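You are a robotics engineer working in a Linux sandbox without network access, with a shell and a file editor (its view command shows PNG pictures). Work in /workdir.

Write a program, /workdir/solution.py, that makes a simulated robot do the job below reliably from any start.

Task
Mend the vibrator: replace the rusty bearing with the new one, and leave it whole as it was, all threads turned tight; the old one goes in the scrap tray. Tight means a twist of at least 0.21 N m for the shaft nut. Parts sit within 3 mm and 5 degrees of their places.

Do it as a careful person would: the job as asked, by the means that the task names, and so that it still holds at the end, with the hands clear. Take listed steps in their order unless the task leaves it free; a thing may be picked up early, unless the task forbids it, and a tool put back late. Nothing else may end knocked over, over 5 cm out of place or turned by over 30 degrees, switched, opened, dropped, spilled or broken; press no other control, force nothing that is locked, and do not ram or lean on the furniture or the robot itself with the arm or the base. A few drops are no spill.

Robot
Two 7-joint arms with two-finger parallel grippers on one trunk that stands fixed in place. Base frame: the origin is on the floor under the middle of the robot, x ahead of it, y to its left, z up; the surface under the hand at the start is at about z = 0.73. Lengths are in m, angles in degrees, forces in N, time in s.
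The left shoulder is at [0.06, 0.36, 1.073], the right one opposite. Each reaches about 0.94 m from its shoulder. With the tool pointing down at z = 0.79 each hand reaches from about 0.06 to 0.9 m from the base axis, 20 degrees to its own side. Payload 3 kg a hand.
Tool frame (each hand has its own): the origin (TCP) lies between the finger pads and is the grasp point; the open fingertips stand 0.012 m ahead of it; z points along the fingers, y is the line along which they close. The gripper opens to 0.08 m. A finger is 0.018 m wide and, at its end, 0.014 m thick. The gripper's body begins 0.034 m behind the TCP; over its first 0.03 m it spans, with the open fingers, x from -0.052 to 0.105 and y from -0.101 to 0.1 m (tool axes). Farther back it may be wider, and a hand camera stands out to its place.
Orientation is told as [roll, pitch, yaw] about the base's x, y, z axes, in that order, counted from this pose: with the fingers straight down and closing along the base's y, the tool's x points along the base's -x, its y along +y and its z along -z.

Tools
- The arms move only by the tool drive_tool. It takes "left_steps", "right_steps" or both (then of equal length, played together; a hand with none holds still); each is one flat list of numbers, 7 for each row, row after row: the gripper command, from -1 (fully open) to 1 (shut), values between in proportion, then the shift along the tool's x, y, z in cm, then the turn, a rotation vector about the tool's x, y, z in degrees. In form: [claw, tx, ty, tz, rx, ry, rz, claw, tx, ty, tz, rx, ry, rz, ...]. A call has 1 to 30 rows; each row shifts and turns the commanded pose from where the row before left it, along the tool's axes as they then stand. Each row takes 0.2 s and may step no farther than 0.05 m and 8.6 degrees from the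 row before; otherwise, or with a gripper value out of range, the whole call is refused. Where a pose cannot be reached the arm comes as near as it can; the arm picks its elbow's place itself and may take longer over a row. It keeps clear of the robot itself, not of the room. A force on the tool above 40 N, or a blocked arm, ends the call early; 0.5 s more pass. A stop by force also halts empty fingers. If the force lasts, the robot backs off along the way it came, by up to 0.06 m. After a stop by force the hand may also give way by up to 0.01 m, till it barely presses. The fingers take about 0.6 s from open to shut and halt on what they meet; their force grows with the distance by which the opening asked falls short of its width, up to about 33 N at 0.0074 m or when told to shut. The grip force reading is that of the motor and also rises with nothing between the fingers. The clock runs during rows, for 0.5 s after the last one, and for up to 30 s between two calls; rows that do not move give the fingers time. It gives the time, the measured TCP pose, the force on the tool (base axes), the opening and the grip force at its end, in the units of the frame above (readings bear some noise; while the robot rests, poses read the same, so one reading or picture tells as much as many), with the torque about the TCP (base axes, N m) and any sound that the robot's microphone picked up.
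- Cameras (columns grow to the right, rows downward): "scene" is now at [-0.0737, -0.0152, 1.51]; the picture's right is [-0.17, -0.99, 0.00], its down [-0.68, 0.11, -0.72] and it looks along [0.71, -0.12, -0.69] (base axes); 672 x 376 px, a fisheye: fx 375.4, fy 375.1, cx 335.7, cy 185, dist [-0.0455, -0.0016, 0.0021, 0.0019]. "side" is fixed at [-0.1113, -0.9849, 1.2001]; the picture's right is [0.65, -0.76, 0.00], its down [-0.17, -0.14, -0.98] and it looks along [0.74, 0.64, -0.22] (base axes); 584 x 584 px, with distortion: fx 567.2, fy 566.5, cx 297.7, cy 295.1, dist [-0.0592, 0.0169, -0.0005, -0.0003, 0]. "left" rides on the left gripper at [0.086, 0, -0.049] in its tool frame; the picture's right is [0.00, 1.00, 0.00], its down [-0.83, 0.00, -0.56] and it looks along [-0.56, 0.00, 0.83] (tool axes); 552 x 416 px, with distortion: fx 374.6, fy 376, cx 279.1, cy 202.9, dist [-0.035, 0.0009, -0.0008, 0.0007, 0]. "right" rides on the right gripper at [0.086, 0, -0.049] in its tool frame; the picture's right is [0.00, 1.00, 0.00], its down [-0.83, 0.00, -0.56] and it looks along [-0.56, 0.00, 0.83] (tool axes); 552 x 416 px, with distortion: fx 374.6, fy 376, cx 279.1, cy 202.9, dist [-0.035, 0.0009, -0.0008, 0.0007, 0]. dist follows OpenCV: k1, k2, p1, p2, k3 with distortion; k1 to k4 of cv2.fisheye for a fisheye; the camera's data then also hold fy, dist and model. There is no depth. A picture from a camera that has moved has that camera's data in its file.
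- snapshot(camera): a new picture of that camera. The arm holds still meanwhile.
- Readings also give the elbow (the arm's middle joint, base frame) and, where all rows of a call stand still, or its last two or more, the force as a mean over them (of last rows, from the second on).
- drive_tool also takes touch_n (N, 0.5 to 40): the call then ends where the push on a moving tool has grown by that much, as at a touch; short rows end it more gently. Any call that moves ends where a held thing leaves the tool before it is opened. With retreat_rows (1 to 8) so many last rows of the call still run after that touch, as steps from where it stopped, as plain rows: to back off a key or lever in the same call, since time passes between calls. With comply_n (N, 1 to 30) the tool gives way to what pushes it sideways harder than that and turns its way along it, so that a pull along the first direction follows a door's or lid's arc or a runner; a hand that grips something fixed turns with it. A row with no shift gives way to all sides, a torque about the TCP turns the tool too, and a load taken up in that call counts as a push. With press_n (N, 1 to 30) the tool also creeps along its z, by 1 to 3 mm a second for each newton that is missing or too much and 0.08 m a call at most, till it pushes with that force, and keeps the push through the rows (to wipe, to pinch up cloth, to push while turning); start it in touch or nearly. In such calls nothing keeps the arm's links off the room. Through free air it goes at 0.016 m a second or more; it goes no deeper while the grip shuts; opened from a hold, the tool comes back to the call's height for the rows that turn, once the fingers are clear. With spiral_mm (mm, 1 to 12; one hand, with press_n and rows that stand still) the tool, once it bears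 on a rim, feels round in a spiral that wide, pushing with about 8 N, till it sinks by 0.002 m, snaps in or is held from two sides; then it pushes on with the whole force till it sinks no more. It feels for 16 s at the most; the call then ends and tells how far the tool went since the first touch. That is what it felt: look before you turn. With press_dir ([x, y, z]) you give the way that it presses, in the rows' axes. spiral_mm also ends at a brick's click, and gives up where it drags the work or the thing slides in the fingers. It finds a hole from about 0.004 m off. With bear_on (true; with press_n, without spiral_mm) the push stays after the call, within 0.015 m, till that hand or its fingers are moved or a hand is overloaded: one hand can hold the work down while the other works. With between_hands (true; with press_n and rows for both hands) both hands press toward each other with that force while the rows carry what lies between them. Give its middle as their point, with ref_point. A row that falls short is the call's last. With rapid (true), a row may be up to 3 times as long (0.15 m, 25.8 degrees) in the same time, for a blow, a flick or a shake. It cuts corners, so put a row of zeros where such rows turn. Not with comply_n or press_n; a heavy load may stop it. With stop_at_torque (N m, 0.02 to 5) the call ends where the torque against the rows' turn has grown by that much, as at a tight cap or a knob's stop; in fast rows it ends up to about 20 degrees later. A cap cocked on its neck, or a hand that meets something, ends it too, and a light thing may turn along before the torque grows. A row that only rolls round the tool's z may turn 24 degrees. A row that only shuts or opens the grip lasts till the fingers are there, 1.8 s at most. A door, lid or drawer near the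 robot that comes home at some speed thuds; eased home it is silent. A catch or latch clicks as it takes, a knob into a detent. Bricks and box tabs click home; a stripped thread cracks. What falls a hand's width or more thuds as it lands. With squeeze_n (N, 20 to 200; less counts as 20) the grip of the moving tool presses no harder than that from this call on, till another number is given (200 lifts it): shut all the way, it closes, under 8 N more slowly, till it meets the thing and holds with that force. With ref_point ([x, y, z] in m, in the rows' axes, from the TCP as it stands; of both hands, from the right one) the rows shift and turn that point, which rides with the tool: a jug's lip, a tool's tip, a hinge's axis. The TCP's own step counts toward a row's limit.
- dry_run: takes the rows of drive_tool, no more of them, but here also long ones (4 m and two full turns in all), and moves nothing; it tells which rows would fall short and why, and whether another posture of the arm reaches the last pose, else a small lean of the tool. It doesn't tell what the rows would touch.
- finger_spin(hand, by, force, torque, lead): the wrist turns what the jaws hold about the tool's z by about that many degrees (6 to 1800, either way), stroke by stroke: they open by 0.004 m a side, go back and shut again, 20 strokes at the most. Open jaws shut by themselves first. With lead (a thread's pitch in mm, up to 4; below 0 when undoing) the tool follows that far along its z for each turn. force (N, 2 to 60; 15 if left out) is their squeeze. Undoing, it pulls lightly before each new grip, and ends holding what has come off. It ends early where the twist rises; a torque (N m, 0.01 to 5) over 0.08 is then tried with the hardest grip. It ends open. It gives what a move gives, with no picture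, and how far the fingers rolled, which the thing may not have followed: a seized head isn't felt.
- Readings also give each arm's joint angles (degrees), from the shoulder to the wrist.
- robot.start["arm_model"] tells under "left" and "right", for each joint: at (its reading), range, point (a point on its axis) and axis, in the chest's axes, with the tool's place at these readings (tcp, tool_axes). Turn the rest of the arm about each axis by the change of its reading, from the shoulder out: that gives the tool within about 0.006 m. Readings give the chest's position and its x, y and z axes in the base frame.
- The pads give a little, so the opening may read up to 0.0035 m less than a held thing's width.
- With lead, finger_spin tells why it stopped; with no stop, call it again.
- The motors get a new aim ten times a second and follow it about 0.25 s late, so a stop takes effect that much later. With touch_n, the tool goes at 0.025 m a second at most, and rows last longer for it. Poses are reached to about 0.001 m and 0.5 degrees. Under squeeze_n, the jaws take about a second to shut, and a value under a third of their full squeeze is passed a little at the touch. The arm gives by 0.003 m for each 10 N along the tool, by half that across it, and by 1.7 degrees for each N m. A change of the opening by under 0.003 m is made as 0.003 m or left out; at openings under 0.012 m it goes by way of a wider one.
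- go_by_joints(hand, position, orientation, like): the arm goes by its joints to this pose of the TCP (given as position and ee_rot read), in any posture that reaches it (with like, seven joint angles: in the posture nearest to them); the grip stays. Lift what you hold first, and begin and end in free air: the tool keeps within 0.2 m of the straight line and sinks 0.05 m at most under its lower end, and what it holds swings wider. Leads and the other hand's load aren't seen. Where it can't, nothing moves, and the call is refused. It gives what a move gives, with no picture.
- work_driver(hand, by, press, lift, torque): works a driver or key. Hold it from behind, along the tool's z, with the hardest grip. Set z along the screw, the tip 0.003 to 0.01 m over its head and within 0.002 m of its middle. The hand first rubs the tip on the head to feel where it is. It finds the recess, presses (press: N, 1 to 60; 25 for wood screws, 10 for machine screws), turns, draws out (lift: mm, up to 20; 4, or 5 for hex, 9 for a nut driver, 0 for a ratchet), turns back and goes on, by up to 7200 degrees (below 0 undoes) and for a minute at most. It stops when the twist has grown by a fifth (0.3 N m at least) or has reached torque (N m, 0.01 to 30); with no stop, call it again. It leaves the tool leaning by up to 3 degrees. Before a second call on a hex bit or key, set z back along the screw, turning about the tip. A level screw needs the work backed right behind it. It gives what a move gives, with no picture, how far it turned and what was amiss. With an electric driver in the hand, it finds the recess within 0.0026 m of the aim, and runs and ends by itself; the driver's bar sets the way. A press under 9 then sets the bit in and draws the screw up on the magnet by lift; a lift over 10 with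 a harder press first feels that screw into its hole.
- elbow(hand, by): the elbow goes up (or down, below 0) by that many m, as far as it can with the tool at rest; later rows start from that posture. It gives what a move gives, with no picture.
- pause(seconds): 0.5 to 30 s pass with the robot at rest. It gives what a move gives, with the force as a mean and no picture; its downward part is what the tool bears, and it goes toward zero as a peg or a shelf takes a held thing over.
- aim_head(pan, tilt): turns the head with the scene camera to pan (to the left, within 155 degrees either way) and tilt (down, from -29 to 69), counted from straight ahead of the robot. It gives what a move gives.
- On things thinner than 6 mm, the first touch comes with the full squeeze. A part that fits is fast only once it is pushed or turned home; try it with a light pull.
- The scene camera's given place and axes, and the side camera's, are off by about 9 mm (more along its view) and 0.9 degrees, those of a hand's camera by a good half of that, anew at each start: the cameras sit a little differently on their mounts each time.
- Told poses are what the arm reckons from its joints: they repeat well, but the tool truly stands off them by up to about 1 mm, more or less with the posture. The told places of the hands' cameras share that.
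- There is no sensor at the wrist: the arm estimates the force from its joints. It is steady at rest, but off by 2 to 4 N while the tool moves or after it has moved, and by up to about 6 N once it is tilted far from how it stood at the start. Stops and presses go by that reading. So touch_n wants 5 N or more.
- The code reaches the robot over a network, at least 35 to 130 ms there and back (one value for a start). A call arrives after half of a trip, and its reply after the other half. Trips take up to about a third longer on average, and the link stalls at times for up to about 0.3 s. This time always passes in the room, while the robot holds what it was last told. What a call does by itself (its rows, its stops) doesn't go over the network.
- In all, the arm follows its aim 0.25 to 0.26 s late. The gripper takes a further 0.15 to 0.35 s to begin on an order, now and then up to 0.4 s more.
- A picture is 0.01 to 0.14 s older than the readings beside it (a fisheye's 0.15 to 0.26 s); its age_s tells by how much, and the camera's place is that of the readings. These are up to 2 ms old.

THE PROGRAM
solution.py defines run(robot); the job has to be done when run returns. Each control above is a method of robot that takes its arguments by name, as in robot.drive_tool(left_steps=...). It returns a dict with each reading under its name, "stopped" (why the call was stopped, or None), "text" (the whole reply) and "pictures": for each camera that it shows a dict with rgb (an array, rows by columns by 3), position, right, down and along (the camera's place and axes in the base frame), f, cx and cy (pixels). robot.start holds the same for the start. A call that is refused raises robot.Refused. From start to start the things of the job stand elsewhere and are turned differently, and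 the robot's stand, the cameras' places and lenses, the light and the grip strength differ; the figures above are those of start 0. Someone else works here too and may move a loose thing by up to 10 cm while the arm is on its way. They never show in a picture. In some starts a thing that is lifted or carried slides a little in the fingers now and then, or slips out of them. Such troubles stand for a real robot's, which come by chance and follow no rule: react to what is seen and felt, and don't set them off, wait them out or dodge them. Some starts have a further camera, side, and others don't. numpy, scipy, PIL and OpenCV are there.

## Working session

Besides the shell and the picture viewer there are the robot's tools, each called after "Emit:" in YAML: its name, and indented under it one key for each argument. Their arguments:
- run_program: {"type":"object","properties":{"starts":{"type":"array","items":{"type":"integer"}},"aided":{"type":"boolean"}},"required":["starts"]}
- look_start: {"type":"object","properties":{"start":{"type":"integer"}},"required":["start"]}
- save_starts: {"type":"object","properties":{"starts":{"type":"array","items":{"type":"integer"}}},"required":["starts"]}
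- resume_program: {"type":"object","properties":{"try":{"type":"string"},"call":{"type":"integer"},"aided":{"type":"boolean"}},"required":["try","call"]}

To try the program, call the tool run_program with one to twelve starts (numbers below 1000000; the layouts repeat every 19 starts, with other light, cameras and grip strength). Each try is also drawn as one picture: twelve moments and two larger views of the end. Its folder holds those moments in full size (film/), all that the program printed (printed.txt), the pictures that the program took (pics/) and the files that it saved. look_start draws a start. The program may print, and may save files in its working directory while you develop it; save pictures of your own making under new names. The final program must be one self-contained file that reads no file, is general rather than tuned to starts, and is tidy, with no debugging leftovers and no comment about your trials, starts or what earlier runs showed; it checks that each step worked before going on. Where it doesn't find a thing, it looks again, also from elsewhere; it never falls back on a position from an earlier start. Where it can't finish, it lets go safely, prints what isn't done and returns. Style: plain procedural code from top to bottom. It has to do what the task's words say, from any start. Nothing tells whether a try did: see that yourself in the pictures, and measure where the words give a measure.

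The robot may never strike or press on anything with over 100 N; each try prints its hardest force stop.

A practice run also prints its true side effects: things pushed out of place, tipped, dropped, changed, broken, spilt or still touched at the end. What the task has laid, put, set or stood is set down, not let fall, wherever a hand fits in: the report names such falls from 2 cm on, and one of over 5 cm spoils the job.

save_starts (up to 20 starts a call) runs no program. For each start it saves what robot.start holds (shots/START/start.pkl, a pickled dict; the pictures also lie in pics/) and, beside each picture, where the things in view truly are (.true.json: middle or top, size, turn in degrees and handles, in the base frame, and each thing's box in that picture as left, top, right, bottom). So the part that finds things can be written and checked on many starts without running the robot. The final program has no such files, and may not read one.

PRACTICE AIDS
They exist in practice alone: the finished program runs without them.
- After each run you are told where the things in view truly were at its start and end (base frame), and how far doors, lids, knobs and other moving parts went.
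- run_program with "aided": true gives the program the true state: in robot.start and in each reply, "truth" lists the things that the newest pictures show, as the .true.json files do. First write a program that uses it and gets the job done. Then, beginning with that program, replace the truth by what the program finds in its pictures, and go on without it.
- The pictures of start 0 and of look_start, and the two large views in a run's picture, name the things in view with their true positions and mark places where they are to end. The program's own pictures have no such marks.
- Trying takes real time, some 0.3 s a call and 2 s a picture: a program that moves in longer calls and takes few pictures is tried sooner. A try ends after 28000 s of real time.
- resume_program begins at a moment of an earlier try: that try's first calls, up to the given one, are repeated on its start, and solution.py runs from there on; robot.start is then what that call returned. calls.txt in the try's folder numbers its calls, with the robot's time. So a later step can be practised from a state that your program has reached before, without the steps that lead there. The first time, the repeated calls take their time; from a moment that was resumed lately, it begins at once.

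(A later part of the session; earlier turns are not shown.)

```bash
cd /workdir && cat src/c_job.py
```

```text
# ---------------------------------------------------------------- looking around

GOOD_FIT = 0.45
ON_THE_LEVEL, ANY_WAY = [3, 3, 1.5, 0, 0, 4], [4, 4, 5, 12, 12, 6]


def survey():
    """Find the motor, the tray and the new bearing, and map the leaflet and the bare table."""
    for hand in SIDE:
        park(hand)
    for pan, tilt in ((0, 47), (15, 42), (-15, 52)):
        call('aim_head', pan=pan, tilt=tilt)
        call('pause', seconds=0.5)
        view = look('scene')
        image, seen = from_above(view, (0.45, -0.35), MAP_CELL, (100, 140), TABLE)
        S['white']['scene'] = np.median(image[seen], axis=0)
        for name, z in (('cover', TABLE + SEAT['cover']), ('tray', TABLE), ('new bearing', TABLE)):
            found = guesses(view, name, np.array([0.7, 0, z]), 0.55)
            if found and found[0][1] > 0.4:
                S['at'][name] = found[0][0]
        if len(S['at']) == 3:
            break
    if 'cover' not in S['at']:
        raise RuntimeError('the motor is not to be seen')
    rough = S['axis'] = S['at']['cover'][0]
    S['motor yaws'] = range(0, 360, 15)
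    map_table(view)
    S['main'] = min(SIDE, key=lambda hand: np.linalg.norm(shoulder(hand) - rough) - 0.02 * SIDE[hand])
    if not spot_part(use(S['main']), 'cover', rough, 0.13):
        raise RuntimeError('the hand camera does not show the cover')
    S['axis'] = S['at']['cover'][0]
    shift = S['head error'] = (S['axis'] - rough) * [1, 1, 0]
    S['at'].update({name: (p + shift, S['at'][name][1]) for name, p in loose_things(None).items()})
    view['eye'] = view['eye'] + shift
    map_table(view)
    for name in {'tray', 'new bearing'} - set(S['at']):
        locate(name)


def map_table(view):
    image, seen = from_above(view, MAP_CORNER, MAP_CELL, MAP_SHAPE, TABLE)
    shade = cv2.GaussianBlur(image / S['white']['scene'], (0, 0), 1.2)
    x, y = np.indices(MAP_SHAPE) * MAP_CELL + (MAP_CORNER - S['axis'][:2])[:, None, None]
    white = seen & (shade.min(2) > 1.3) & (x > -0.1) & (np.abs(y) < 0.7)
    white = cv2.morphologyEx(white.astype(np.uint8), cv2.MORPH_OPEN, np.ones((3, 3)))
    count, labels, stats, _ = cv2.connectedComponentsWithStats(grown(white, 0.01))
    S['leaflet'] = np.zeros(MAP_SHAPE, np.float32)
    for label in range(1, count):
        if stats[label, cv2.CC_STAT_AREA] * MAP_CELL ** 2 > 0.02:
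            outline = hull(np.argwhere((labels == label) & (white > 0))[:, ::-1])
            cv2.fillConvexPoly(S['leaflet'], outline.astype(np.int32), TABLE + 0.27)
    grey = seen & (shade.min(2) > 0.68) & (shade.max(2) < 1.4) & (np.ptp(shade, axis=2) < 0.15)
    near = (x > -0.36) & (x < 0.02) & (np.abs(y) < 0.55)
    S['bare'] = near & (grown((~grey).astype(np.uint8), 0.06) == 0) & (grown(S['leaflet'], 0.16) == 0)


def glance():
    """See with the head whether someone has moved one of the things that are tall enough to meet the hand."""
    view = look('scene')
    view['eye'] = view['eye'] + S['head error']
    for name, p in loose_things(None).items():
        if name in ('cover', 'tray') and upright(name):
            for pose, score in guesses(view, name, p, 0.12)[:1]:
                if score > 0.5 and np.linalg.norm(pose[0] - p) > 0.03:
                    S['at'][name] = pose


def camera_on(point, distance, yaw, pitch=0):
    """The tool pose from which the hand's camera looks at a point."""
    R = tool_axes(yaw, pitch)
    return point - R @ (np.array([0.086, 0, -0.049]) + distance * np.array([-0.56, 0, 0.83])), R


def use(hand):
    """Put the other arm aside; at a hand's first use, learn how its camera sits."""
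    for arm in SIDE:
        if arm != hand or wound_up(arm, 55):
            park(arm)
    S['hand'], side = hand, SIDE[hand]
    for attempt in range(3):
        if hand in S['white']:
            return hand
        room = terrain(None, 0.14)
        spots = np.argwhere(S['bare'] & (room < TABLE + 0.04)) * MAP_CELL + MAP_CORNER
        wish = (S['axis'][0] - 0.2 - 0.04 * attempt, -side * (0.2 + 0.08 * attempt))
        centre = np.r_[spots[np.linalg.norm(spots - wish, axis=1).argmin()], TABLE]
        S['claw'][hand] = -1
        views = []
        for distance, yaw, pitch in ((0.3, 0, 0), (0.17, -20, 0), (0.17, 80, 0), (0.18, 170, 0),
                                     (0.18, 120, 42), (0.3, 120, 42)):
            goal = camera_on(centre, distance, heading(hand, centre) + side * yaw, pitch)
            (move if views else travel)(hand, goal)
            views.append(look(hand))
        if fit_mount(hand, views, centre) < 0.0006:
            S['white'][hand] = np.median(np.vstack([v['image'][v['free'] > 0][::20] for v in views]), axis=0)
    if hand not in S['white']:
        raise RuntimeError(f'the {hand} camera could not be calibrated')
    return hand


def main_first():
    return sorted(SIDE, key=lambda hand: hand != S['main'])


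def on_axis(height):
    return np.r_[S['axis'][:2], TABLE + height]


def lowest(name, pose):
    return place(pose, PARTS[name]['body'])[:, 2].min()


def upright(name):
    return tilt_of(S['at'][name][1]) < 0.01


def levelled(pose):
    return (pose[0], level(yaw_of(pose[1]))) if tilt_of(pose[1]) < 5 else pose


def on_shaft(name, pose):
    return (name != 'tray' and np.linalg.norm((pose[0] - S['axis'])[:2]) < 0.004 and tilt_of(pose[1]) < 15
            and TABLE + SEAT[name] - 0.004 < pose[0][2] < STUD_TOP)


def in_front(name):
    """What may hide a part that sits on the motor."""
    if name == 'cover':
        return []
    above = S['stack'][S['stack'].index(name) + 1:] if name in S['stack'] else []
    shaft = 'shaft', (on_axis(SEAT['old bearing']), np.eye(3))
    return [(other, S['at'][other]) for other in above if other in S['at']] + [shaft]


def believe(name, fits, least):
    """Remember the best of the fitted poses, if it is good enough and not inside something else."""
    room = terrain(name, 0)
    for pose, quality in sorted(fits, key=lambda result: -result[1]):
        core = place(pose, PARTS[name]['core'])
        buried = np.mean(core[:, 2] < room[tuple(cells(core).T)] - 0.003)
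        if quality > least and (name in S['stack'] + ['cover'] or on_shaft(name, pose) or buried < 0.35):
            S['at'][name] = levelled(pose)
            return S['at'][name]
    return None


def see(view, name, centre, reach):
    """The part's pose, if the view shows it as it was known to lie, or upright near centre."""
    starts = [guess for guess, _ in guesses(view, name, centre, reach)]
    starts += [levelled(S['at'][name])] if name in S['at'] else []
    fits = [fit([view], name, start, ON_THE_LEVEL, in_front(name)) for start in starts]
    return believe(name, fits, GOOD_FIT - 0.1 * (name in S['stack']) + 0.1 * (name == 'tray'))


def viewpoints(hand, point, distance, yaw):
    """Up to three tool poses from which the hand's camera looks at a point, about along yaw if it can."""
    room = terrain(None, 0.02)
    goals = [camera_on(point, distance, yaw + change) for change in (0, 45, -45, 90, -90, 135, -135, 180)]
    return [goal for goal in goals if in_reach(hand, goal) and clearance(hand, goal, 0.08, room) > 0.01][:3]


def spot_part(hand, name, centre, reach):
    """Look for an upright part around centre from high up, from one side and then from others."""
    distance = 0.36 if centre[2] < TABLE + 0.01 else 0.22
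    for goal in viewpoints(hand, centre + UP * PARTS[name]['height'], distance, heading(hand, centre)):
        travel(hand, goal)
        if see(look(hand), name, centre, reach):
            return True
    return False


def search(name, centre, reach):
    """Look around centre from three sides for a part that may lie in any way; two views must agree."""
    x, y, _ = S['axis'] - centre
    high = centre[2] > TABLE + 0.05
    goals = {hand: viewpoints(hand, centre, 0.24 if high else 0.32,
                              heading(hand, centre) if high else np.degrees(np.arctan2(y, x))) for hand in SIDE}
    hand = max(SIDE, key=lambda hand: (len(goals[hand]), hand == S['hand']))
    if len(goals[hand]) < 2:
        return False
    views = []
    for goal in sorted(goals[use(hand)], key=lambda goal: wrist_yaw(hand, goal)):
        travel(hand, goal)
        views.append(look(hand))
    starts = [guess for view in views for rest in [np.eye(3), *PARTS[name]['toppled']]
              for guess, _ in guesses(view, name, centre, reach, rest)]
    if high:
        starts += [guess for height in np.arange(SEAT[name], 0.16, 0.005)
                   for guess, _ in guesses(views[1], name, on_axis(height), 0.002)[:1]]
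    pose = believe(name, [fit(views, name, start, ANY_WAY, in_front(name), blur=6) for start in starts], GOOD_FIT)
    for other, p in loose_things(name).items():
        if pose and np.linalg.norm(p - pose[0]) < 0.27:
            any(see(view, other, np.r_[p[:2], TABLE], 0.11) for view in views)
    return pose is not None


def locate(name):
    """Find a part that is not where it was thought to be: on the table, on the motor or on its shaft."""
    last = np.r_[S['at'].pop(name, [S['axis']])[0][:2], TABLE]
    if name in S['stack']:
        S['stack'].remove(name)
    table = [on_axis(0) + [x, y, 0] for x in (-0.33, -0.11, 0.11) for y in (-0.36, -0.12, 0.12, 0.36)]
    places = [(p, 0.17) for p in table + [last]]
    if name != 'tray':
        places += [(on_axis(height), 0.06) for height in (0.095, 0.135)]
    places.sort(key=lambda spot: np.linalg.norm((spot[0] - last)[:2]) - spot[0][2] / 2)
    if not any(search(name, centre, reach) for centre, reach in places):
        raise LookupError(f'the {name} is not to be found')
    if on_shaft(name, S['at'][name]):
        S['at'][name] = S['at'][name][0], level(yaw_of(S['at'][name][1]))
        S['stack'].append(name)


# ---------------------------------------------------------------- taking hold and setting down

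# How high on its axis a part is gripped, its width there, and the tool's pitch at the motor:
# over the spacer and the bearing an upright hand would meet the end of the shaft.
GRIP = {'cover': (0.0985, 0.0255, 0), 'nut': (0.0075, 0.0285, 0),
        'upper weight': (0.006, 0.0525, 0), 'lower weight': (0.006, 0.0525, 0), 'spacer': (0.006, 0.027, 42),
        'old bearing': (0.014, 0.04, 42), 'new bearing': (0.014, 0.04, 42)}
PITCHES = (0, 20, -20, 35, 47)


def open_width(name):
    return min(GRIP[name][1] + 0.024, 0.08)


def grip_pose(name, pose, yaw, pitch):
    """The tool's pose for a grip across the part's axis, midway between its faces and with just the fingertips."""
    axes, middle = tool_axes(yaw, pitch), place(pose, UP * GRIP[name][0])
    across = (place(pose, PARTS[name]['points']) - middle) @ axes[:, 1]
    back = pose[1][:, 2] if ('bearing' in name or name == 'cover') and tilt_of(pose[1]) < 135 else UP
    shift = axes[:, 1] * (across.max() + across.min()) / 2 * ('weight' in name)
    return middle + shift + back * (0.0085 + 0.003 * abs(pitch) / 42), axes


def grip_yaws(name):
    """The tool's yaws at which the fingers find opposite faces of the part as it lies."""
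    R = S['at'][name][1]
    sideways = 35 < tilt_of(R) < 145
    x, y, _ = R[:, 2 if sideways else 0]
    if 'weight' in name:
        turns = np.add.outer([90, 270], [0] if name in S['stack'] else [] if sideways else [0, 11, -11, 23, -23])
    elif 'bearing' in name and tilt_of(R) > 145:
        turns = np.add.outer([0, 180], [0, 20, -20])
    else:
        turns = np.arange(0, 360, 180 if sideways else 30 if name == 'nut' else 5)
    return np.degrees(np.arctan2(y, x)) + turns.ravel()


def standing(name, spot, R):
    """The pose of a part that is turned so and just touches the level of spot."""
    return spot - UP * lowest(name, (np.zeros(3), R)), R


def righted(hand, name, held, axes):
    """How a part, held so in a tool with these axes, is turned when it stands as upright as the hand's bulk allows."""
    flat = np.full(MAP_SHAPE, TABLE)
    for R in sorted(turn(np.outer(range(-120, 121), axes[:, 1])) @ axes @ held[1], key=tilt_of):
        goal = compose(standing(name, on_axis(0), R), inverse(held))
        if lean(goal[1]) < 72 and clearance(hand, goal, open_width(name), flat) > -0.002:
            return R
    return axes @ held[1]


def all_grips(name, hands):
    """Grips (hand, yaw, pitch); first those that set the part upright, come along its axis and suit the wrist."""
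    p, R = S['at'][name]

    def rank(grip):
        hand, yaw, pitch = grip
        pose = grip_pose(name, (p, R), yaw, pitch)
        left = tilt_of(righted(hand, name, compose(inverse(pose), (p, R)), pose[1])) if tilt_of(R) > 35 else 0
        handy = heading(hand, p) + 160 * SIDE[hand] if pitch > 0 else mid_yaw(hand, p)
        return left // 8, round(lean(R.T @ pose[1]) / 15), hands.index(hand), abs(pitch), abs(wrap(yaw - handy))

    return sorted(((hand, yaw, pitch) for hand in hands for yaw in grip_yaws(name) for pitch in PITCHES), key=rank)


def choose_grip(name, choices):
    """The first of the choices that is in reach and has room, also between the hand's body and the part."""
    body = place(S['at'][name], PARTS[name]['body'])
    for margin in (0.03, 0.012, 0.004):
        room = terrain(name, margin)
        for hand, yaw, pitch in choices:
            goal = grip_pose(name, S['at'][name], yaw, pitch)
            if (in_reach(hand, goal) and clearance(hand, goal, open_width(name), room) > -0.003
                    and place(inverse(goal), body)[:, 2].min() > -0.032):
                return hand, yaw, pitch
    return None


def holds(hand, width):
    return abs(S['now'][hand + '_opening'] - width) < 0.005 and S['now'][hand + '_gripper_force'] > 10


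def close_on(hand, name):
    jaws(hand, 0)
    S['width'] = GRIP[name][1] if upright(name) else max(S['now'][hand + '_opening'], 0.012)
    if not holds(hand, S['width']):
        raise RuntimeError(f'the fingers missed the {name}')
    S['held'] = {name: (hand, compose(inverse(tool(hand)), S['at'][name]))}


def held_pose(name):
    hand, held = S['held'][name]
    return compose(tool(hand), held)


def let_go(hand, name):
    S['at'][name] = held_pose(name)
    S['held'] = {}
    jaws(hand, open_width(name))


def check_hold(hand, name):
    """Measure how the part lies in the fingers now; returns whether the picture tells."""
    if not holds(hand, S['width']):
        raise RuntimeError(f'the {name} has left the fingers')
    views = [look(hand)]
    p, R = held_pose(name)
    pose, quality = fit(views, name, (p, R), [1.5, 1.5, 1, 0.5, 0.5, 3])
    position, axes = tool(hand)
    starts = [(p, R)]
    if quality < 0.6:
        starts += [(position + turn(a * axes[:, 1]) @ (p - position) + axes @ [x, 0, z], turn(a * axes[:, 1]) @ R)
                   for a in (0, -10, 10) for x in (0, -0.005, 0.005) for z in (0, 0.005, 0.01, 0.015)]
    slid, slid_quality = max((fit(views, name, start, [3, 3, 3, 5, 5, 5], blur=6) for start in starts),
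                             key=lambda result: result[1])
    if slid_quality > quality + 0.07:
< truncated lines 333-476 >
...eError('the fingers missed the nut')


def stroke_ends(hand):
    """The ends of the wrist's stroke, with the nut's corners in the grooves of the pads at both."""
    low = mid_yaw(hand, S['axis']) - 135
    low += wrap(yaw_of(S['at']['nut'][1]) - low, 30)
    return low, low + 270


def unscrew(hand):
    """Turn the nut till a light pull lifts it off its thread."""
    low, high = stroke_ends(hand)
    lift = S['at']['nut'][0][2] - TABLE - SEAT['nut']
    for stroke in range(16):
        grip_nut(hand, low, min(lift, 0.007))
        drive(hand, rolls(hand, high - low, 22.5 if stroke else 12) + still(hand, 2))
        lift += 0.00125 * (high - low) / 360
        if lift > 0.007:
            S['at']['nut'] = on_axis(SEAT['nut'] + 0.007), level(high)
            close_on(hand, 'nut')
            if not feel(hand, tool(hand)[0][2] + 0.008, 7, 0.002):
                return
            S['held'] = {}
    raise RuntimeError('the nut does not come off')


def tighten(hand):
    """Run the nut down, then turn it on in small steps till it bears well over the twist that is asked.

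    The twist that the arm tells is noisy, so a moderate one counts only if the nut's corners
    begin to ride out of the grooves of the pads.
    """
    low, high = stroke_ends(hand)
    idle, seated = [], np.inf
    for stroke in range(14):
        grip_nut(hand, high, max(0.007 - 0.00094 * (stroke + 0.5), 0))
        twists, gaps = [], []
        while wrist_yaw(hand, S['aim'][hand]) > low + 1:
            drive(hand, rolls(hand, -3, 3) + still(hand, 3))
            twists.append(S['now'][hand + '_moment'][2])
            idle += twists[:len(idle) == stroke]
            seated = min(seated, S['now'][hand + '_opening'])
            gaps.append(S['now'][hand + '_opening'] - seated)
            borne = np.mean(twists[-3:]) - np.median(idle)
            riding = min(gaps) < 0.0003 and gaps[-1] > min(gaps) + 0.00035
            if len(twists) > 2 and borne > (0.22 if riding else 0.55):
                return
            if borne < 0.1:
                left = low - wrist_yaw(hand, S['aim'][hand])
                drive(hand, rolls(hand, left, 22.5 if stroke < 6 else 8) + still(hand, 2), stop_at_torque=0.25)
                twists, gaps = [], []
    raise RuntimeError('the nut does not come tight')


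# ---------------------------------------------------------------- the steps of the job

# The weights have play on the shaft and the nut drags them along, so they are set this far ahead.
WEIGHT_LEAD = 4


def motor_yaw(name):
    """The tool's yaw for taking a part off the motor and putting it on."""
    hand = S['main']
    if 'weight' in name:
        middle = mid_yaw(hand, S['axis'])
        return middle + wrap(S['motor yaws'][0] + 90 - middle, 180)
    return 125 * SIDE[hand] if GRIP[name][2] else 0


def note_weights(hand):
    """See how the weights are turned while the nut still holds them."""
    travel(hand, (on_axis(SEAT['nut'] + 0.066), tool_axes(0, 0)))
    view = look(hand)
    weight = (see(view, 'nut', on_axis(SEAT['nut']), 0.01)
              and see(view, 'upper weight', on_axis(SEAT['upper weight']), 0.004))
    if not weight:
        raise RuntimeError('nut and weights are not to be seen')
    S['motor yaws'] = [yaw_of(weight[1])]


def lift_off(name):
    """Take the topmost part off the motor."""
    hand = use(S['main'])
    S['claw'][hand] = claw_for(open_width(name))
    if name == 'nut' and len(S['motor yaws']) > 1:
        note_weights(hand)
    p, R = S['at'].setdefault(name, (on_axis(SEAT[name]), level(S['motor yaws'][0])))
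    yaw = motor_yaw(name)
    yaw += min(wrap(grip_yaws(name) - yaw), key=abs)
    goal = grip_pose(name, (p, R), yaw, GRIP[name][2])
    above = at_height(goal, max(goal[0][2], STUD_TOP) + 0.025)
    travel(hand, above)
    settle(hand, above)
    reach_down(hand, name, goal[0][2])
    pose = see(look(hand), name, p, 0.006)
    if pose is None:
        raise RuntimeError(f'the {name} is not to be seen on the motor')
    home = level(S['motor yaws'][0]) if 'weight' in name else pose[1]
    S['home'].setdefault(name, (pose[0], home))
    if name == 'nut':
        S['axis'] = S['home'][name][0]
        unscrew(hand)
    else:
        settle(hand, grip_pose(name, pose, yaw + min(wrap(grip_yaws(name) - yaw), key=abs), GRIP[name][2]))
        close_on(hand, name)
    clear = tool(hand)[0][2] + STUD_TOP + 0.008 - held_pose(name)[0][2]
    if name == 'cover':
        move(hand, raised(S['aim'][hand], 0.016), 0.002, touch_n=40)
    if all(feel(hand, clear, force, 0.005) for force in (12, 18)):
        raise RuntimeError(f'the {name} sticks on the shaft')
    S['stack'].remove(name)


def take_off(name):
    """Take a part off the motor, or from where it has fallen, and stand it on the table."""
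    if name in S['stack']:
        lift_off(name)
        set_down(name)
        if upright(name):
            return
    restage(name)


def tray_goal(hand, held, axes, spare):
    """A tool pose that lays the bearing, held so and with the tool leaning as axes do, inside the tray."""
    p, R = S['at']['tray']
    load = place(held, PARTS['old bearing']['body'])
    handy = heading(hand, p) + 172 * SIDE[hand] if lean(axes) > 10 else mid_yaw(hand, p)
    offsets = sorted(block((-0.04, 0.04), (-0.025, 0.025), (0.004, 0.004))[::2], key=np.linalg.norm)
    for margin in (0.015, 0.01, 0.005):
        room = terrain('old bearing', margin)
        for change in (0, -15, 15, -30, 30, -45, 45, -60, 60, -90, 90):
            turned = level(handy + change - wrist_yaw(hand, (p, axes))) @ axes @ held[1]
            for offset in offsets:
                goal = compose(standing('old bearing', p + R @ offset, turned), inverse(held))
                if in_reach(hand, goal, spare) and clearance(hand, goal, open_width('old bearing'), room, load) > 0:
                    return goal
    return None


def in_tray(name):
    x, y, _ = place(inverse(S['at']['tray']), place(S['at'][name], PARTS[name]['body'])).T
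    return np.abs(x).max() < 0.082 and np.abs(y).max() < 0.062


def scrap_grip(hand, name):
    """A grip on the bearing with which the hand reaches into the tray."""
    for spare in (0.02, 0.006):
        for pitch in (0, 20, 35):
            grip = choose_grip(name, [grip for grip in all_grips(name, [hand]) if grip[2] == pitch])
            pose = grip and grip_pose(name, S['at'][name], *grip[1:])
            if grip and tray_goal(hand, compose(inverse(pose), S['at'][name]), pose[1], spare):
                return grip
    return None


def watch_tray():
    """Look where the tray stands now; returns the hand that is nearer to it."""
    def nearer():
        return min(SIDE, key=lambda hand: np.linalg.norm(shoulder(hand) - S['at']['tray'][0]))

    if not spot_part(use(nearer()), 'tray', S['at']['tray'][0], 0.15):
        locate('tray')
    return nearer()


def scrap(name):
    """Lay the rusty bearing in the tray."""
    hand = watch_tray()
    for _ in range(6):
        grip = scrap_grip(hand, name)
        if grip is None and in_tray(name):
            return
        if grip is None:
            restage(name)
        elif pick_up(name, *grip):
            break
    else:
        raise LookupError('the tray is out of reach')
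    held, axes = S['held'][name][1], S['aim'][hand][1]
    goal = tray_goal(hand, held, axes, 0.015) or tray_goal(hand, held, axes, 0.004)
    if goal is None:
        raise RuntimeError('the tray is out of reach')
    travel(hand, goal)
    lower_onto(hand, name, TABLE + 0.004, check_hold(hand, name))
    seen = see(look(hand), name, np.r_[S['at'][name][0][:2], TABLE + 0.004], 0.03)
    watch_tray()
    if seen is None or not in_tray(name):
        raise RuntimeError('the old bearing is not to be seen in the tray')


def fitting_grips(name):
    """The grips with which the main arm can carry a part from the table straight onto the motor."""
    hand, yaw, pitch = S['main'], motor_yaw(name), GRIP[name][2]
    R = S['at'][name][1]
    if not upright(name):
        return []
    if name in ('cover', 'nut', 'spacer'):
        return [(hand, yaw + change, pitch) for change in (0, 30, -30, 60, -60, 90, -90, 120, -120)]
    turned = wrap(yaw_of(R) - yaw_of(S['home'][name][1]), PARTS[name]['period'])
    return [(hand, yaw + turned, pitch)] if 'weight' in name or abs(turned) < 25 else []


def seat_goal(hand, name, held):
    """The tool pose that puts the held part at its home."""
    p, R = S['home'][name]
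    turned = wrap(wrist_yaw(hand, compose((p, R), inverse(held))) - motor_yaw(name))
    if name == 'cover':
        R = level(yaw_of(compose(tool(hand), held)[1]))
    elif name in ('nut', 'spacer'):
        R = level(-turned) @ R
    elif name == 'new bearing':
        R = level(wrap(turned, 180) - turned) @ R
    return compose((p, R), inverse(held))


def thread_on(hand, name):
    """Lower the held part over the shaft as far as it goes by itself; returns the tool's goal."""
    over = STUD_TOP + 0.005 - S['home'][name][0][2]
    travel(hand, raised(seat_goal(hand, name, S['held'][name][1]), over + 0.005))
    short = {'nut': 0.01, 'cover': 0.005}.get(name, 0.003)
    for nudge in ((0, 0), (0, 0), (1, 0), (-1, 0), (0, 1), (0, -1)):
        if not check_hold(hand, name):
            raise RuntimeError(f'it is not clear how the {name} lies in the fingers')
        goal = seat_goal(hand, name, S['held'][name][1])
        goal = goal[0] + np.r_[nudge, 0] * 0.0012, goal[1]
        settle(hand, raised(goal, over))
        for force in (7, 12):
            feel(hand, goal[0][2] + (0.002 if name == 'nut' else -0.005), force)
            if tool(hand)[0][2] < goal[0][2] + short:
                return goal
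        move(hand, raised(goal, over), 0.005)
    raise RuntimeError(f'the {name} does not go onto the shaft')


def press_home(hand, z):
    """Press the cover down till it is heard to snap on."""
    for step in (0.0015, 0.003, 0.005):
        feel(hand, z - 0.016, 35, step)
        if any('snap' in sound for sound in S['heard']):
            return
        move(hand, at_height(S['aim'][hand], z + 0.001))
    raise RuntimeError('the cover does not snap on')


def put_on(name):
    """Fetch a part from the table and fit it to the motor."""
    hand = S['main']
    S['home']['new bearing'] = S['home']['old bearing']
    while name in S['stack']:
        persist(take_off, S['stack'][-1])
    for _ in range(10):
        grip = choose_grip(name, fitting_grips(name))
        if grip is None:
            restage(name)
        elif pick_up(name, *grip):
            break
    else:
        raise LookupError(f'the {name} cannot be taken as the motor needs it')
    S['heard'] = []
    goal = thread_on(hand, name)
    if 'weight' in name:
        ahead = held_pose(name)[0] + UP * 0.0005, level(WEIGHT_LEAD) @ S['home'][name][1]
        move(hand, compose(ahead, inverse(S['held'][name][1])))
    if name == 'cover':
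        press_home(hand, goal[0][2])
    let_go(hand, name)
    S['stack'].append(name)
    if name == 'nut':
        tighten(hand)
        jaws(hand, open_width(name))
    move(hand, at_height(S['aim'][hand], max(STUD_TOP, tool(hand)[0][2]) + 0.03))
    pose = see(look(hand), name, S['home'][name][0], 0.01)
    if pose is None or np.linalg.norm(pose[0] - S['home'][name][0]) > 0.004:
        raise RuntimeError(f'the {name} is not in its place')


def weights_turned():
    """By how much each of the weights is turned from how it sat at the start."""
    hand = use(S['main'])
    for yaw in (150, 120, 60):
        travel(hand, (on_axis(SEAT['nut'] + 0.066), tool_axes(yaw * SIDE[hand], 0)))
        view = look(hand)
        poses = [see(view, name, S['home'][name][0], 0.004) for name in ('upper weight', 'lower weight')]
        if all(poses):
            return np.array([wrap(yaw_of(R) - S['motor yaws'][0]) for _, R in poses])
    raise RuntimeError('the weights are not to be seen')


def true_up(top):
    """Check the weights once this part is on, and fit them anew if one is out of line."""
    for _ in range(3):
        turned = weights_turned()
        if np.all(np.abs(turned - (0 if top == 'nut' else WEIGHT_LEAD)) < (5 if top == 'nut' else 2.5)):
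            return
        for name in S['stack'][S['stack'].index('lower weight'):]:
            persist(put_on, name)
    print('The weights may be a little out of line.')


def make_safe():
    """After a mishap, put down what is still held and lift the empty hand clear."""
    hand = S['hand']
    for name in list(S['held']):
        p = held_pose(name)[0]
        if holds(hand, S['width']) and np.linalg.norm((p - S['axis'])[:2]) < 0.006 and p[2] < STUD_TOP:
            feel(hand, tool(hand)[0][2] + TABLE + SEAT[name] - p[2])
        elif holds(hand, S['width']):
            set_down(name)
            return
        let_go(hand, name)
    if S['claw'][hand] > 0.9:
        jaws(hand, min(S['now'][hand + '_opening'] + 0.02, 0.08))
    z = tool(hand)[0][2]
    if z < STUD_TOP + 0.05:
        feel(hand, z + 0.06, 20, 0.005)


def persist(step, name):
    """Do a step of the job; after a mishap, find the part anew and do the step again."""
    mishaps = []
    while len(mishaps) < 8:
        try:
            if mishaps:
                make_safe()
                locate(name)
                if mishaps[-2:-1] == mishaps[-1:] and 'fingers m' in mishaps[-1] and name not in S['stack']:
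                    drag_clear(name)
            glance()
            return step(name)
        except RuntimeError as mishap:
            print(f'Trouble with the {name}: {mishap}.')
            mishaps.append(str(mishap))
    raise LookupError(f'the {name} gives too much trouble')


def run(robot):
    S.clear()
    S.update({'robot': robot, 'now': dict(robot.start), 'claw': {'left': -1, 'right': -1}, 'hand': 'right',
              'mount': {}, 'white': {}, 'leaflet': np.zeros(MAP_SHAPE, np.float32),
              'motor yaws': [], 'at': {}, 'home': {}, 'held': {}, 'heard': [],
              'stack': ['old bearing', 'spacer', 'lower weight', 'upper weight', 'nut', 'cover']})
    S['aim'] = {hand: tool(hand) for hand in SIDE}
    steps = ([(take_off, name) for name in S['stack'][::-1]] + [(scrap, 'old bearing')]
             + [(put_on, name) for name in ('new bearing', 'spacer', 'lower weight', 'upper weight')]
             + [(true_up, 'upper weight'), (put_on, 'nut'), (true_up, 'nut'), (put_on, 'cover')])
    try:
        survey()
        while steps:
            persist(*steps[0])
            steps.pop(0)
        print('The vibrator is mended.')
    except (RuntimeError, LookupError) as reason:
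        print(f'Giving up: {reason}. Not done:', ', '.join(f"{step.__name__.replace('_', ' ')} the {name}"
                                                          for step, name in steps))
    try:
        if steps:
            make_safe()
        for hand in SIDE:
            park(hand)
    except RuntimeError as reason:
        print(f'The hands could not be taken clear: {reason}.')
```

```bash
cd /workdir && sed -n 325,480p src/c_job.py
```

```text
    position, axes = tool(hand)
    starts = [(p, R)]
    if quality < 0.6:
        starts += [(position + turn(a * axes[:, 1]) @ (p - position) + axes @ [x, 0, z], turn(a * axes[:, 1]) @ R)
                   for a in (0, -10, 10) for x in (0, -0.005, 0.005) for z in (0, 0.005, 0.01, 0.015)]
    slid, slid_quality = max((fit(views, name, start, [3, 3, 3, 5, 5, 5], blur=6) for start in starts),
                             key=lambda result: result[1])
    if slid_quality > quality + 0.07:
        pose, quality = slid, slid_quality
    if quality < (0.33 if name == 'nut' else GOOD_FIT):
        return False
    S['held'] = {name: (hand, compose(inverse(tool(hand)), pose))}
    return True


def reach_down(hand, name, z):
    """Lower the open fingers round a part. A touch is tried again harder, since the reading may be off."""
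    slack = 0.002 if name in S['stack'] else 0.006
    if all(feel(hand, z, force, 0.004) and tool(hand)[0][2] > z + slack for force in (8, 12)):
        raise RuntimeError(f'the fingers met something above the {name}')


def pick_up(name, hand, yaw, pitch):
    """Take a part off the table; returns False where it lies otherwise than thought and needs another grip."""
    use(hand)
    S['claw'][hand] = claw_for(open_width(name))
    p, R = S['at'][name]
    travel(hand, raised(grip_pose(name, (p, R), yaw, pitch), 0.06))
    pose = see(look(hand), name, np.r_[p[:2], lowest(name, (p, R))], 0.12)
    if pose is None:
        raise RuntimeError(f'the {name} is no longer where it was')
    turned = min(wrap(grip_yaws(name) - yaw), key=abs, default=90)
    if np.linalg.norm(pose[0] - p) > 0.012 or abs(turned) > 15 or tilt_of(R.T @ pose[1]) > 20:
        return False
    goal = grip_pose(name, pose, yaw + turned, pitch)
    settle(hand, raised(goal, 0.03))
    reach_down(hand, name, goal[0][2])
    close_on(hand, name)
    return True


def lower_onto(hand, name, z, sure):
    """Lower the held part till it stands on a surface at height z, and let go; sure: its hold is known."""
    rest = z + tool(hand)[0][2] - lowest(name, held_pose(name))
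    for force in (7, 11):
        if not feel(hand, rest - (0.014 if sure else 0.035), force):
            raise RuntimeError(f'nothing bears the {name}')
        if tool(hand)[0][2] < rest + 0.003:
            break
    if sure and tool(hand)[0][2] > rest + 0.012:
        row, column = cells(tool(hand)[0])
        S['bare'][max(row - 20, 0):row + 20, column - 20:column + 20] = False
        raise RuntimeError(f'something lies under the {name}')
    let_go(hand, name)
    move(hand, raised(S['aim'][hand], 0.06))


def table_goal(hand, name):
    """A tool pose that stands the held part on a free place, upright and turned as on the motor if the arm can.

    The bearings, and whatever the other arm brings, go where both arms reach.
    """
    held, room = S['held'][name][1], terrain(name, 0.03)
    R, period = righted(hand, name, held, S['aim'][hand][1]), PARTS[name]['period']
    both = 'bearing' in name or hand != S['main']
    wish = [-0.23, 0, 0] if both else [-0.18, -0.36, 0] if name == 'cover' else [-0.25, -0.17, 0]
    wish = on_axis(0) + np.multiply(wish, [1, SIDE[S['main']], 1])
    by = wrap(yaw_of(S['home'][name][1]) - yaw_of(R), period) if period > 90 and tilt_of(R) < 35 else 0
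    for by, space in product((by, by - np.sign(by) * period, by / 2, 0, 45, -45, 90, -90, 135, -135, 180), (1, 0.75)):
        spots = [spot for spot in free_spots(name, wish, space)
                 if not both or all(np.linalg.norm((spot - shoulder(arm))[:2]) < 0.7 for arm in SIDE)]
        for spot in spots[:80]:
            goal = compose(standing(name, spot, level(by) @ R), inverse(held))
            if in_reach(hand, goal, 0.03) and clearance(hand, goal, open_width(name), room) > -0.0025:
                return goal
    raise RuntimeError(f'there is no place for the {name}')


def set_down(name):
    """Stand the held part on the table, and see how it lies then."""
    hand = S['held'][name][0]
    for _ in range(3):
        travel(hand, table_goal(hand, name))
        before = held_pose(name)
        sure = check_hold(hand, name)
        if tilt_of(before[1].T @ held_pose(name)[1]) < 4:
            break
    lower_onto(hand, name, TABLE, sure)
    p, R = S['at'][name]
    if tilt_of(R) > 20 or not see(look(hand), name, np.r_[p[:2], TABLE], 0.12) or not upright(name):
        locate(name)


def drag_clear(name):
    """Press the shut fingertips on a part that no grip fits, and draw it to where there is more room."""
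    core, body = (place(S['at'][name], PARTS[name][points]) for points in ('core', 'body'))
    top = core.mean(0)
    top[2] = body[np.linalg.norm((body - top)[:, :2], axis=1) < 0.018, 2].max()
    rooms = [terrain(name, margin) for margin in (0.004, 0.02, 0.045)]

    def hindrance(way):
        swept = tuple(cells(np.vstack([body + way * share for share in (0.3, 0.6, 1)])).T)
        return sum(np.mean(room[swept] > body[:, 2].min() + 0.004) for room in rooms) + 0.3 * way[0]

    for way in sorted((level(angle) @ [0.07, 0, 0] for angle in range(0, 360, 20)), key=hindrance)[:6]:
        for pitch, hand, change in product(PITCHES, main_first(), sorted(range(-135, 136, 15), key=abs)):
            goal = top + UP * 0.013, tool_axes(mid_yaw(hand, top) + change, pitch)
            if all(in_reach(hand, pose) and clearance(hand, pose, 0, rooms[0]) > -0.002
                   for pose in ((goal[0] + way * share, goal[1]) for share in (0, 0.5, 1))):
                S['claw'][use(hand)] = 0.95
                travel(hand, raised(goal, 0.02))
                feel(hand, goal[0][2] - 0.015)
                pressed = raised(S['aim'][hand], -0.002)
                move(hand, pressed, touch_n=15)
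                move(hand, (pressed[0] + way, pressed[1]), 0.005, touch_n=25)
                move(hand, raised(S['aim'][hand], 0.06))
                S['at'][name] = S['at'][name][0] + way, S['at'][name][1]
                return locate(name)
    raise LookupError(f'no hand can get at the {name}')


def restage(name):
    """Move a part that lies awkwardly to a free place, where it stands upright."""
    for _ in range(8):
        if name in S['stack']:
            raise RuntimeError(f'the {name} is back on the shaft')
        grip = choose_grip(name, all_grips(name, main_first()))
        if grip is None:
            drag_clear(name)
        elif pick_up(name, *grip):
            set_down(name)
            if upright(name):
                return
    raise LookupError(f'the {name} cannot be set upright')


# ---------------------------------------------------------------- the nut

def rolls(hand, by, swing):
    count = int(abs(by) / swing - 0.01) + 1
    return [[S['claw'][hand], 0, 0, 0, 0, 0, -by / count]] * count


def grip_nut(hand, yaw, lift):
    """Open, wind the wrist to this yaw, and take the nut that stands so far above its seat."""
    S['claw'][hand] = claw_for(0.04)
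    drive(hand, still(hand) + rolls(hand, yaw - wrist_yaw(hand, S['aim'][hand]), 22.5) + still(hand))
    S['at']['nut'] = on_axis(SEAT['nut'] + lift), level(yaw)
    settle(hand, raised(grip_pose('nut', S['at']['nut'], yaw, 0), 0.0005))
    jaws(hand, 0)
    if not holds(hand, GRIP['nut'][1]):
        raise RuntimeError('the fingers missed the nut')


def stroke_ends(hand):
    """The ends of the wrist's stroke, with the nut's corners in the grooves of the pads at both."""
```

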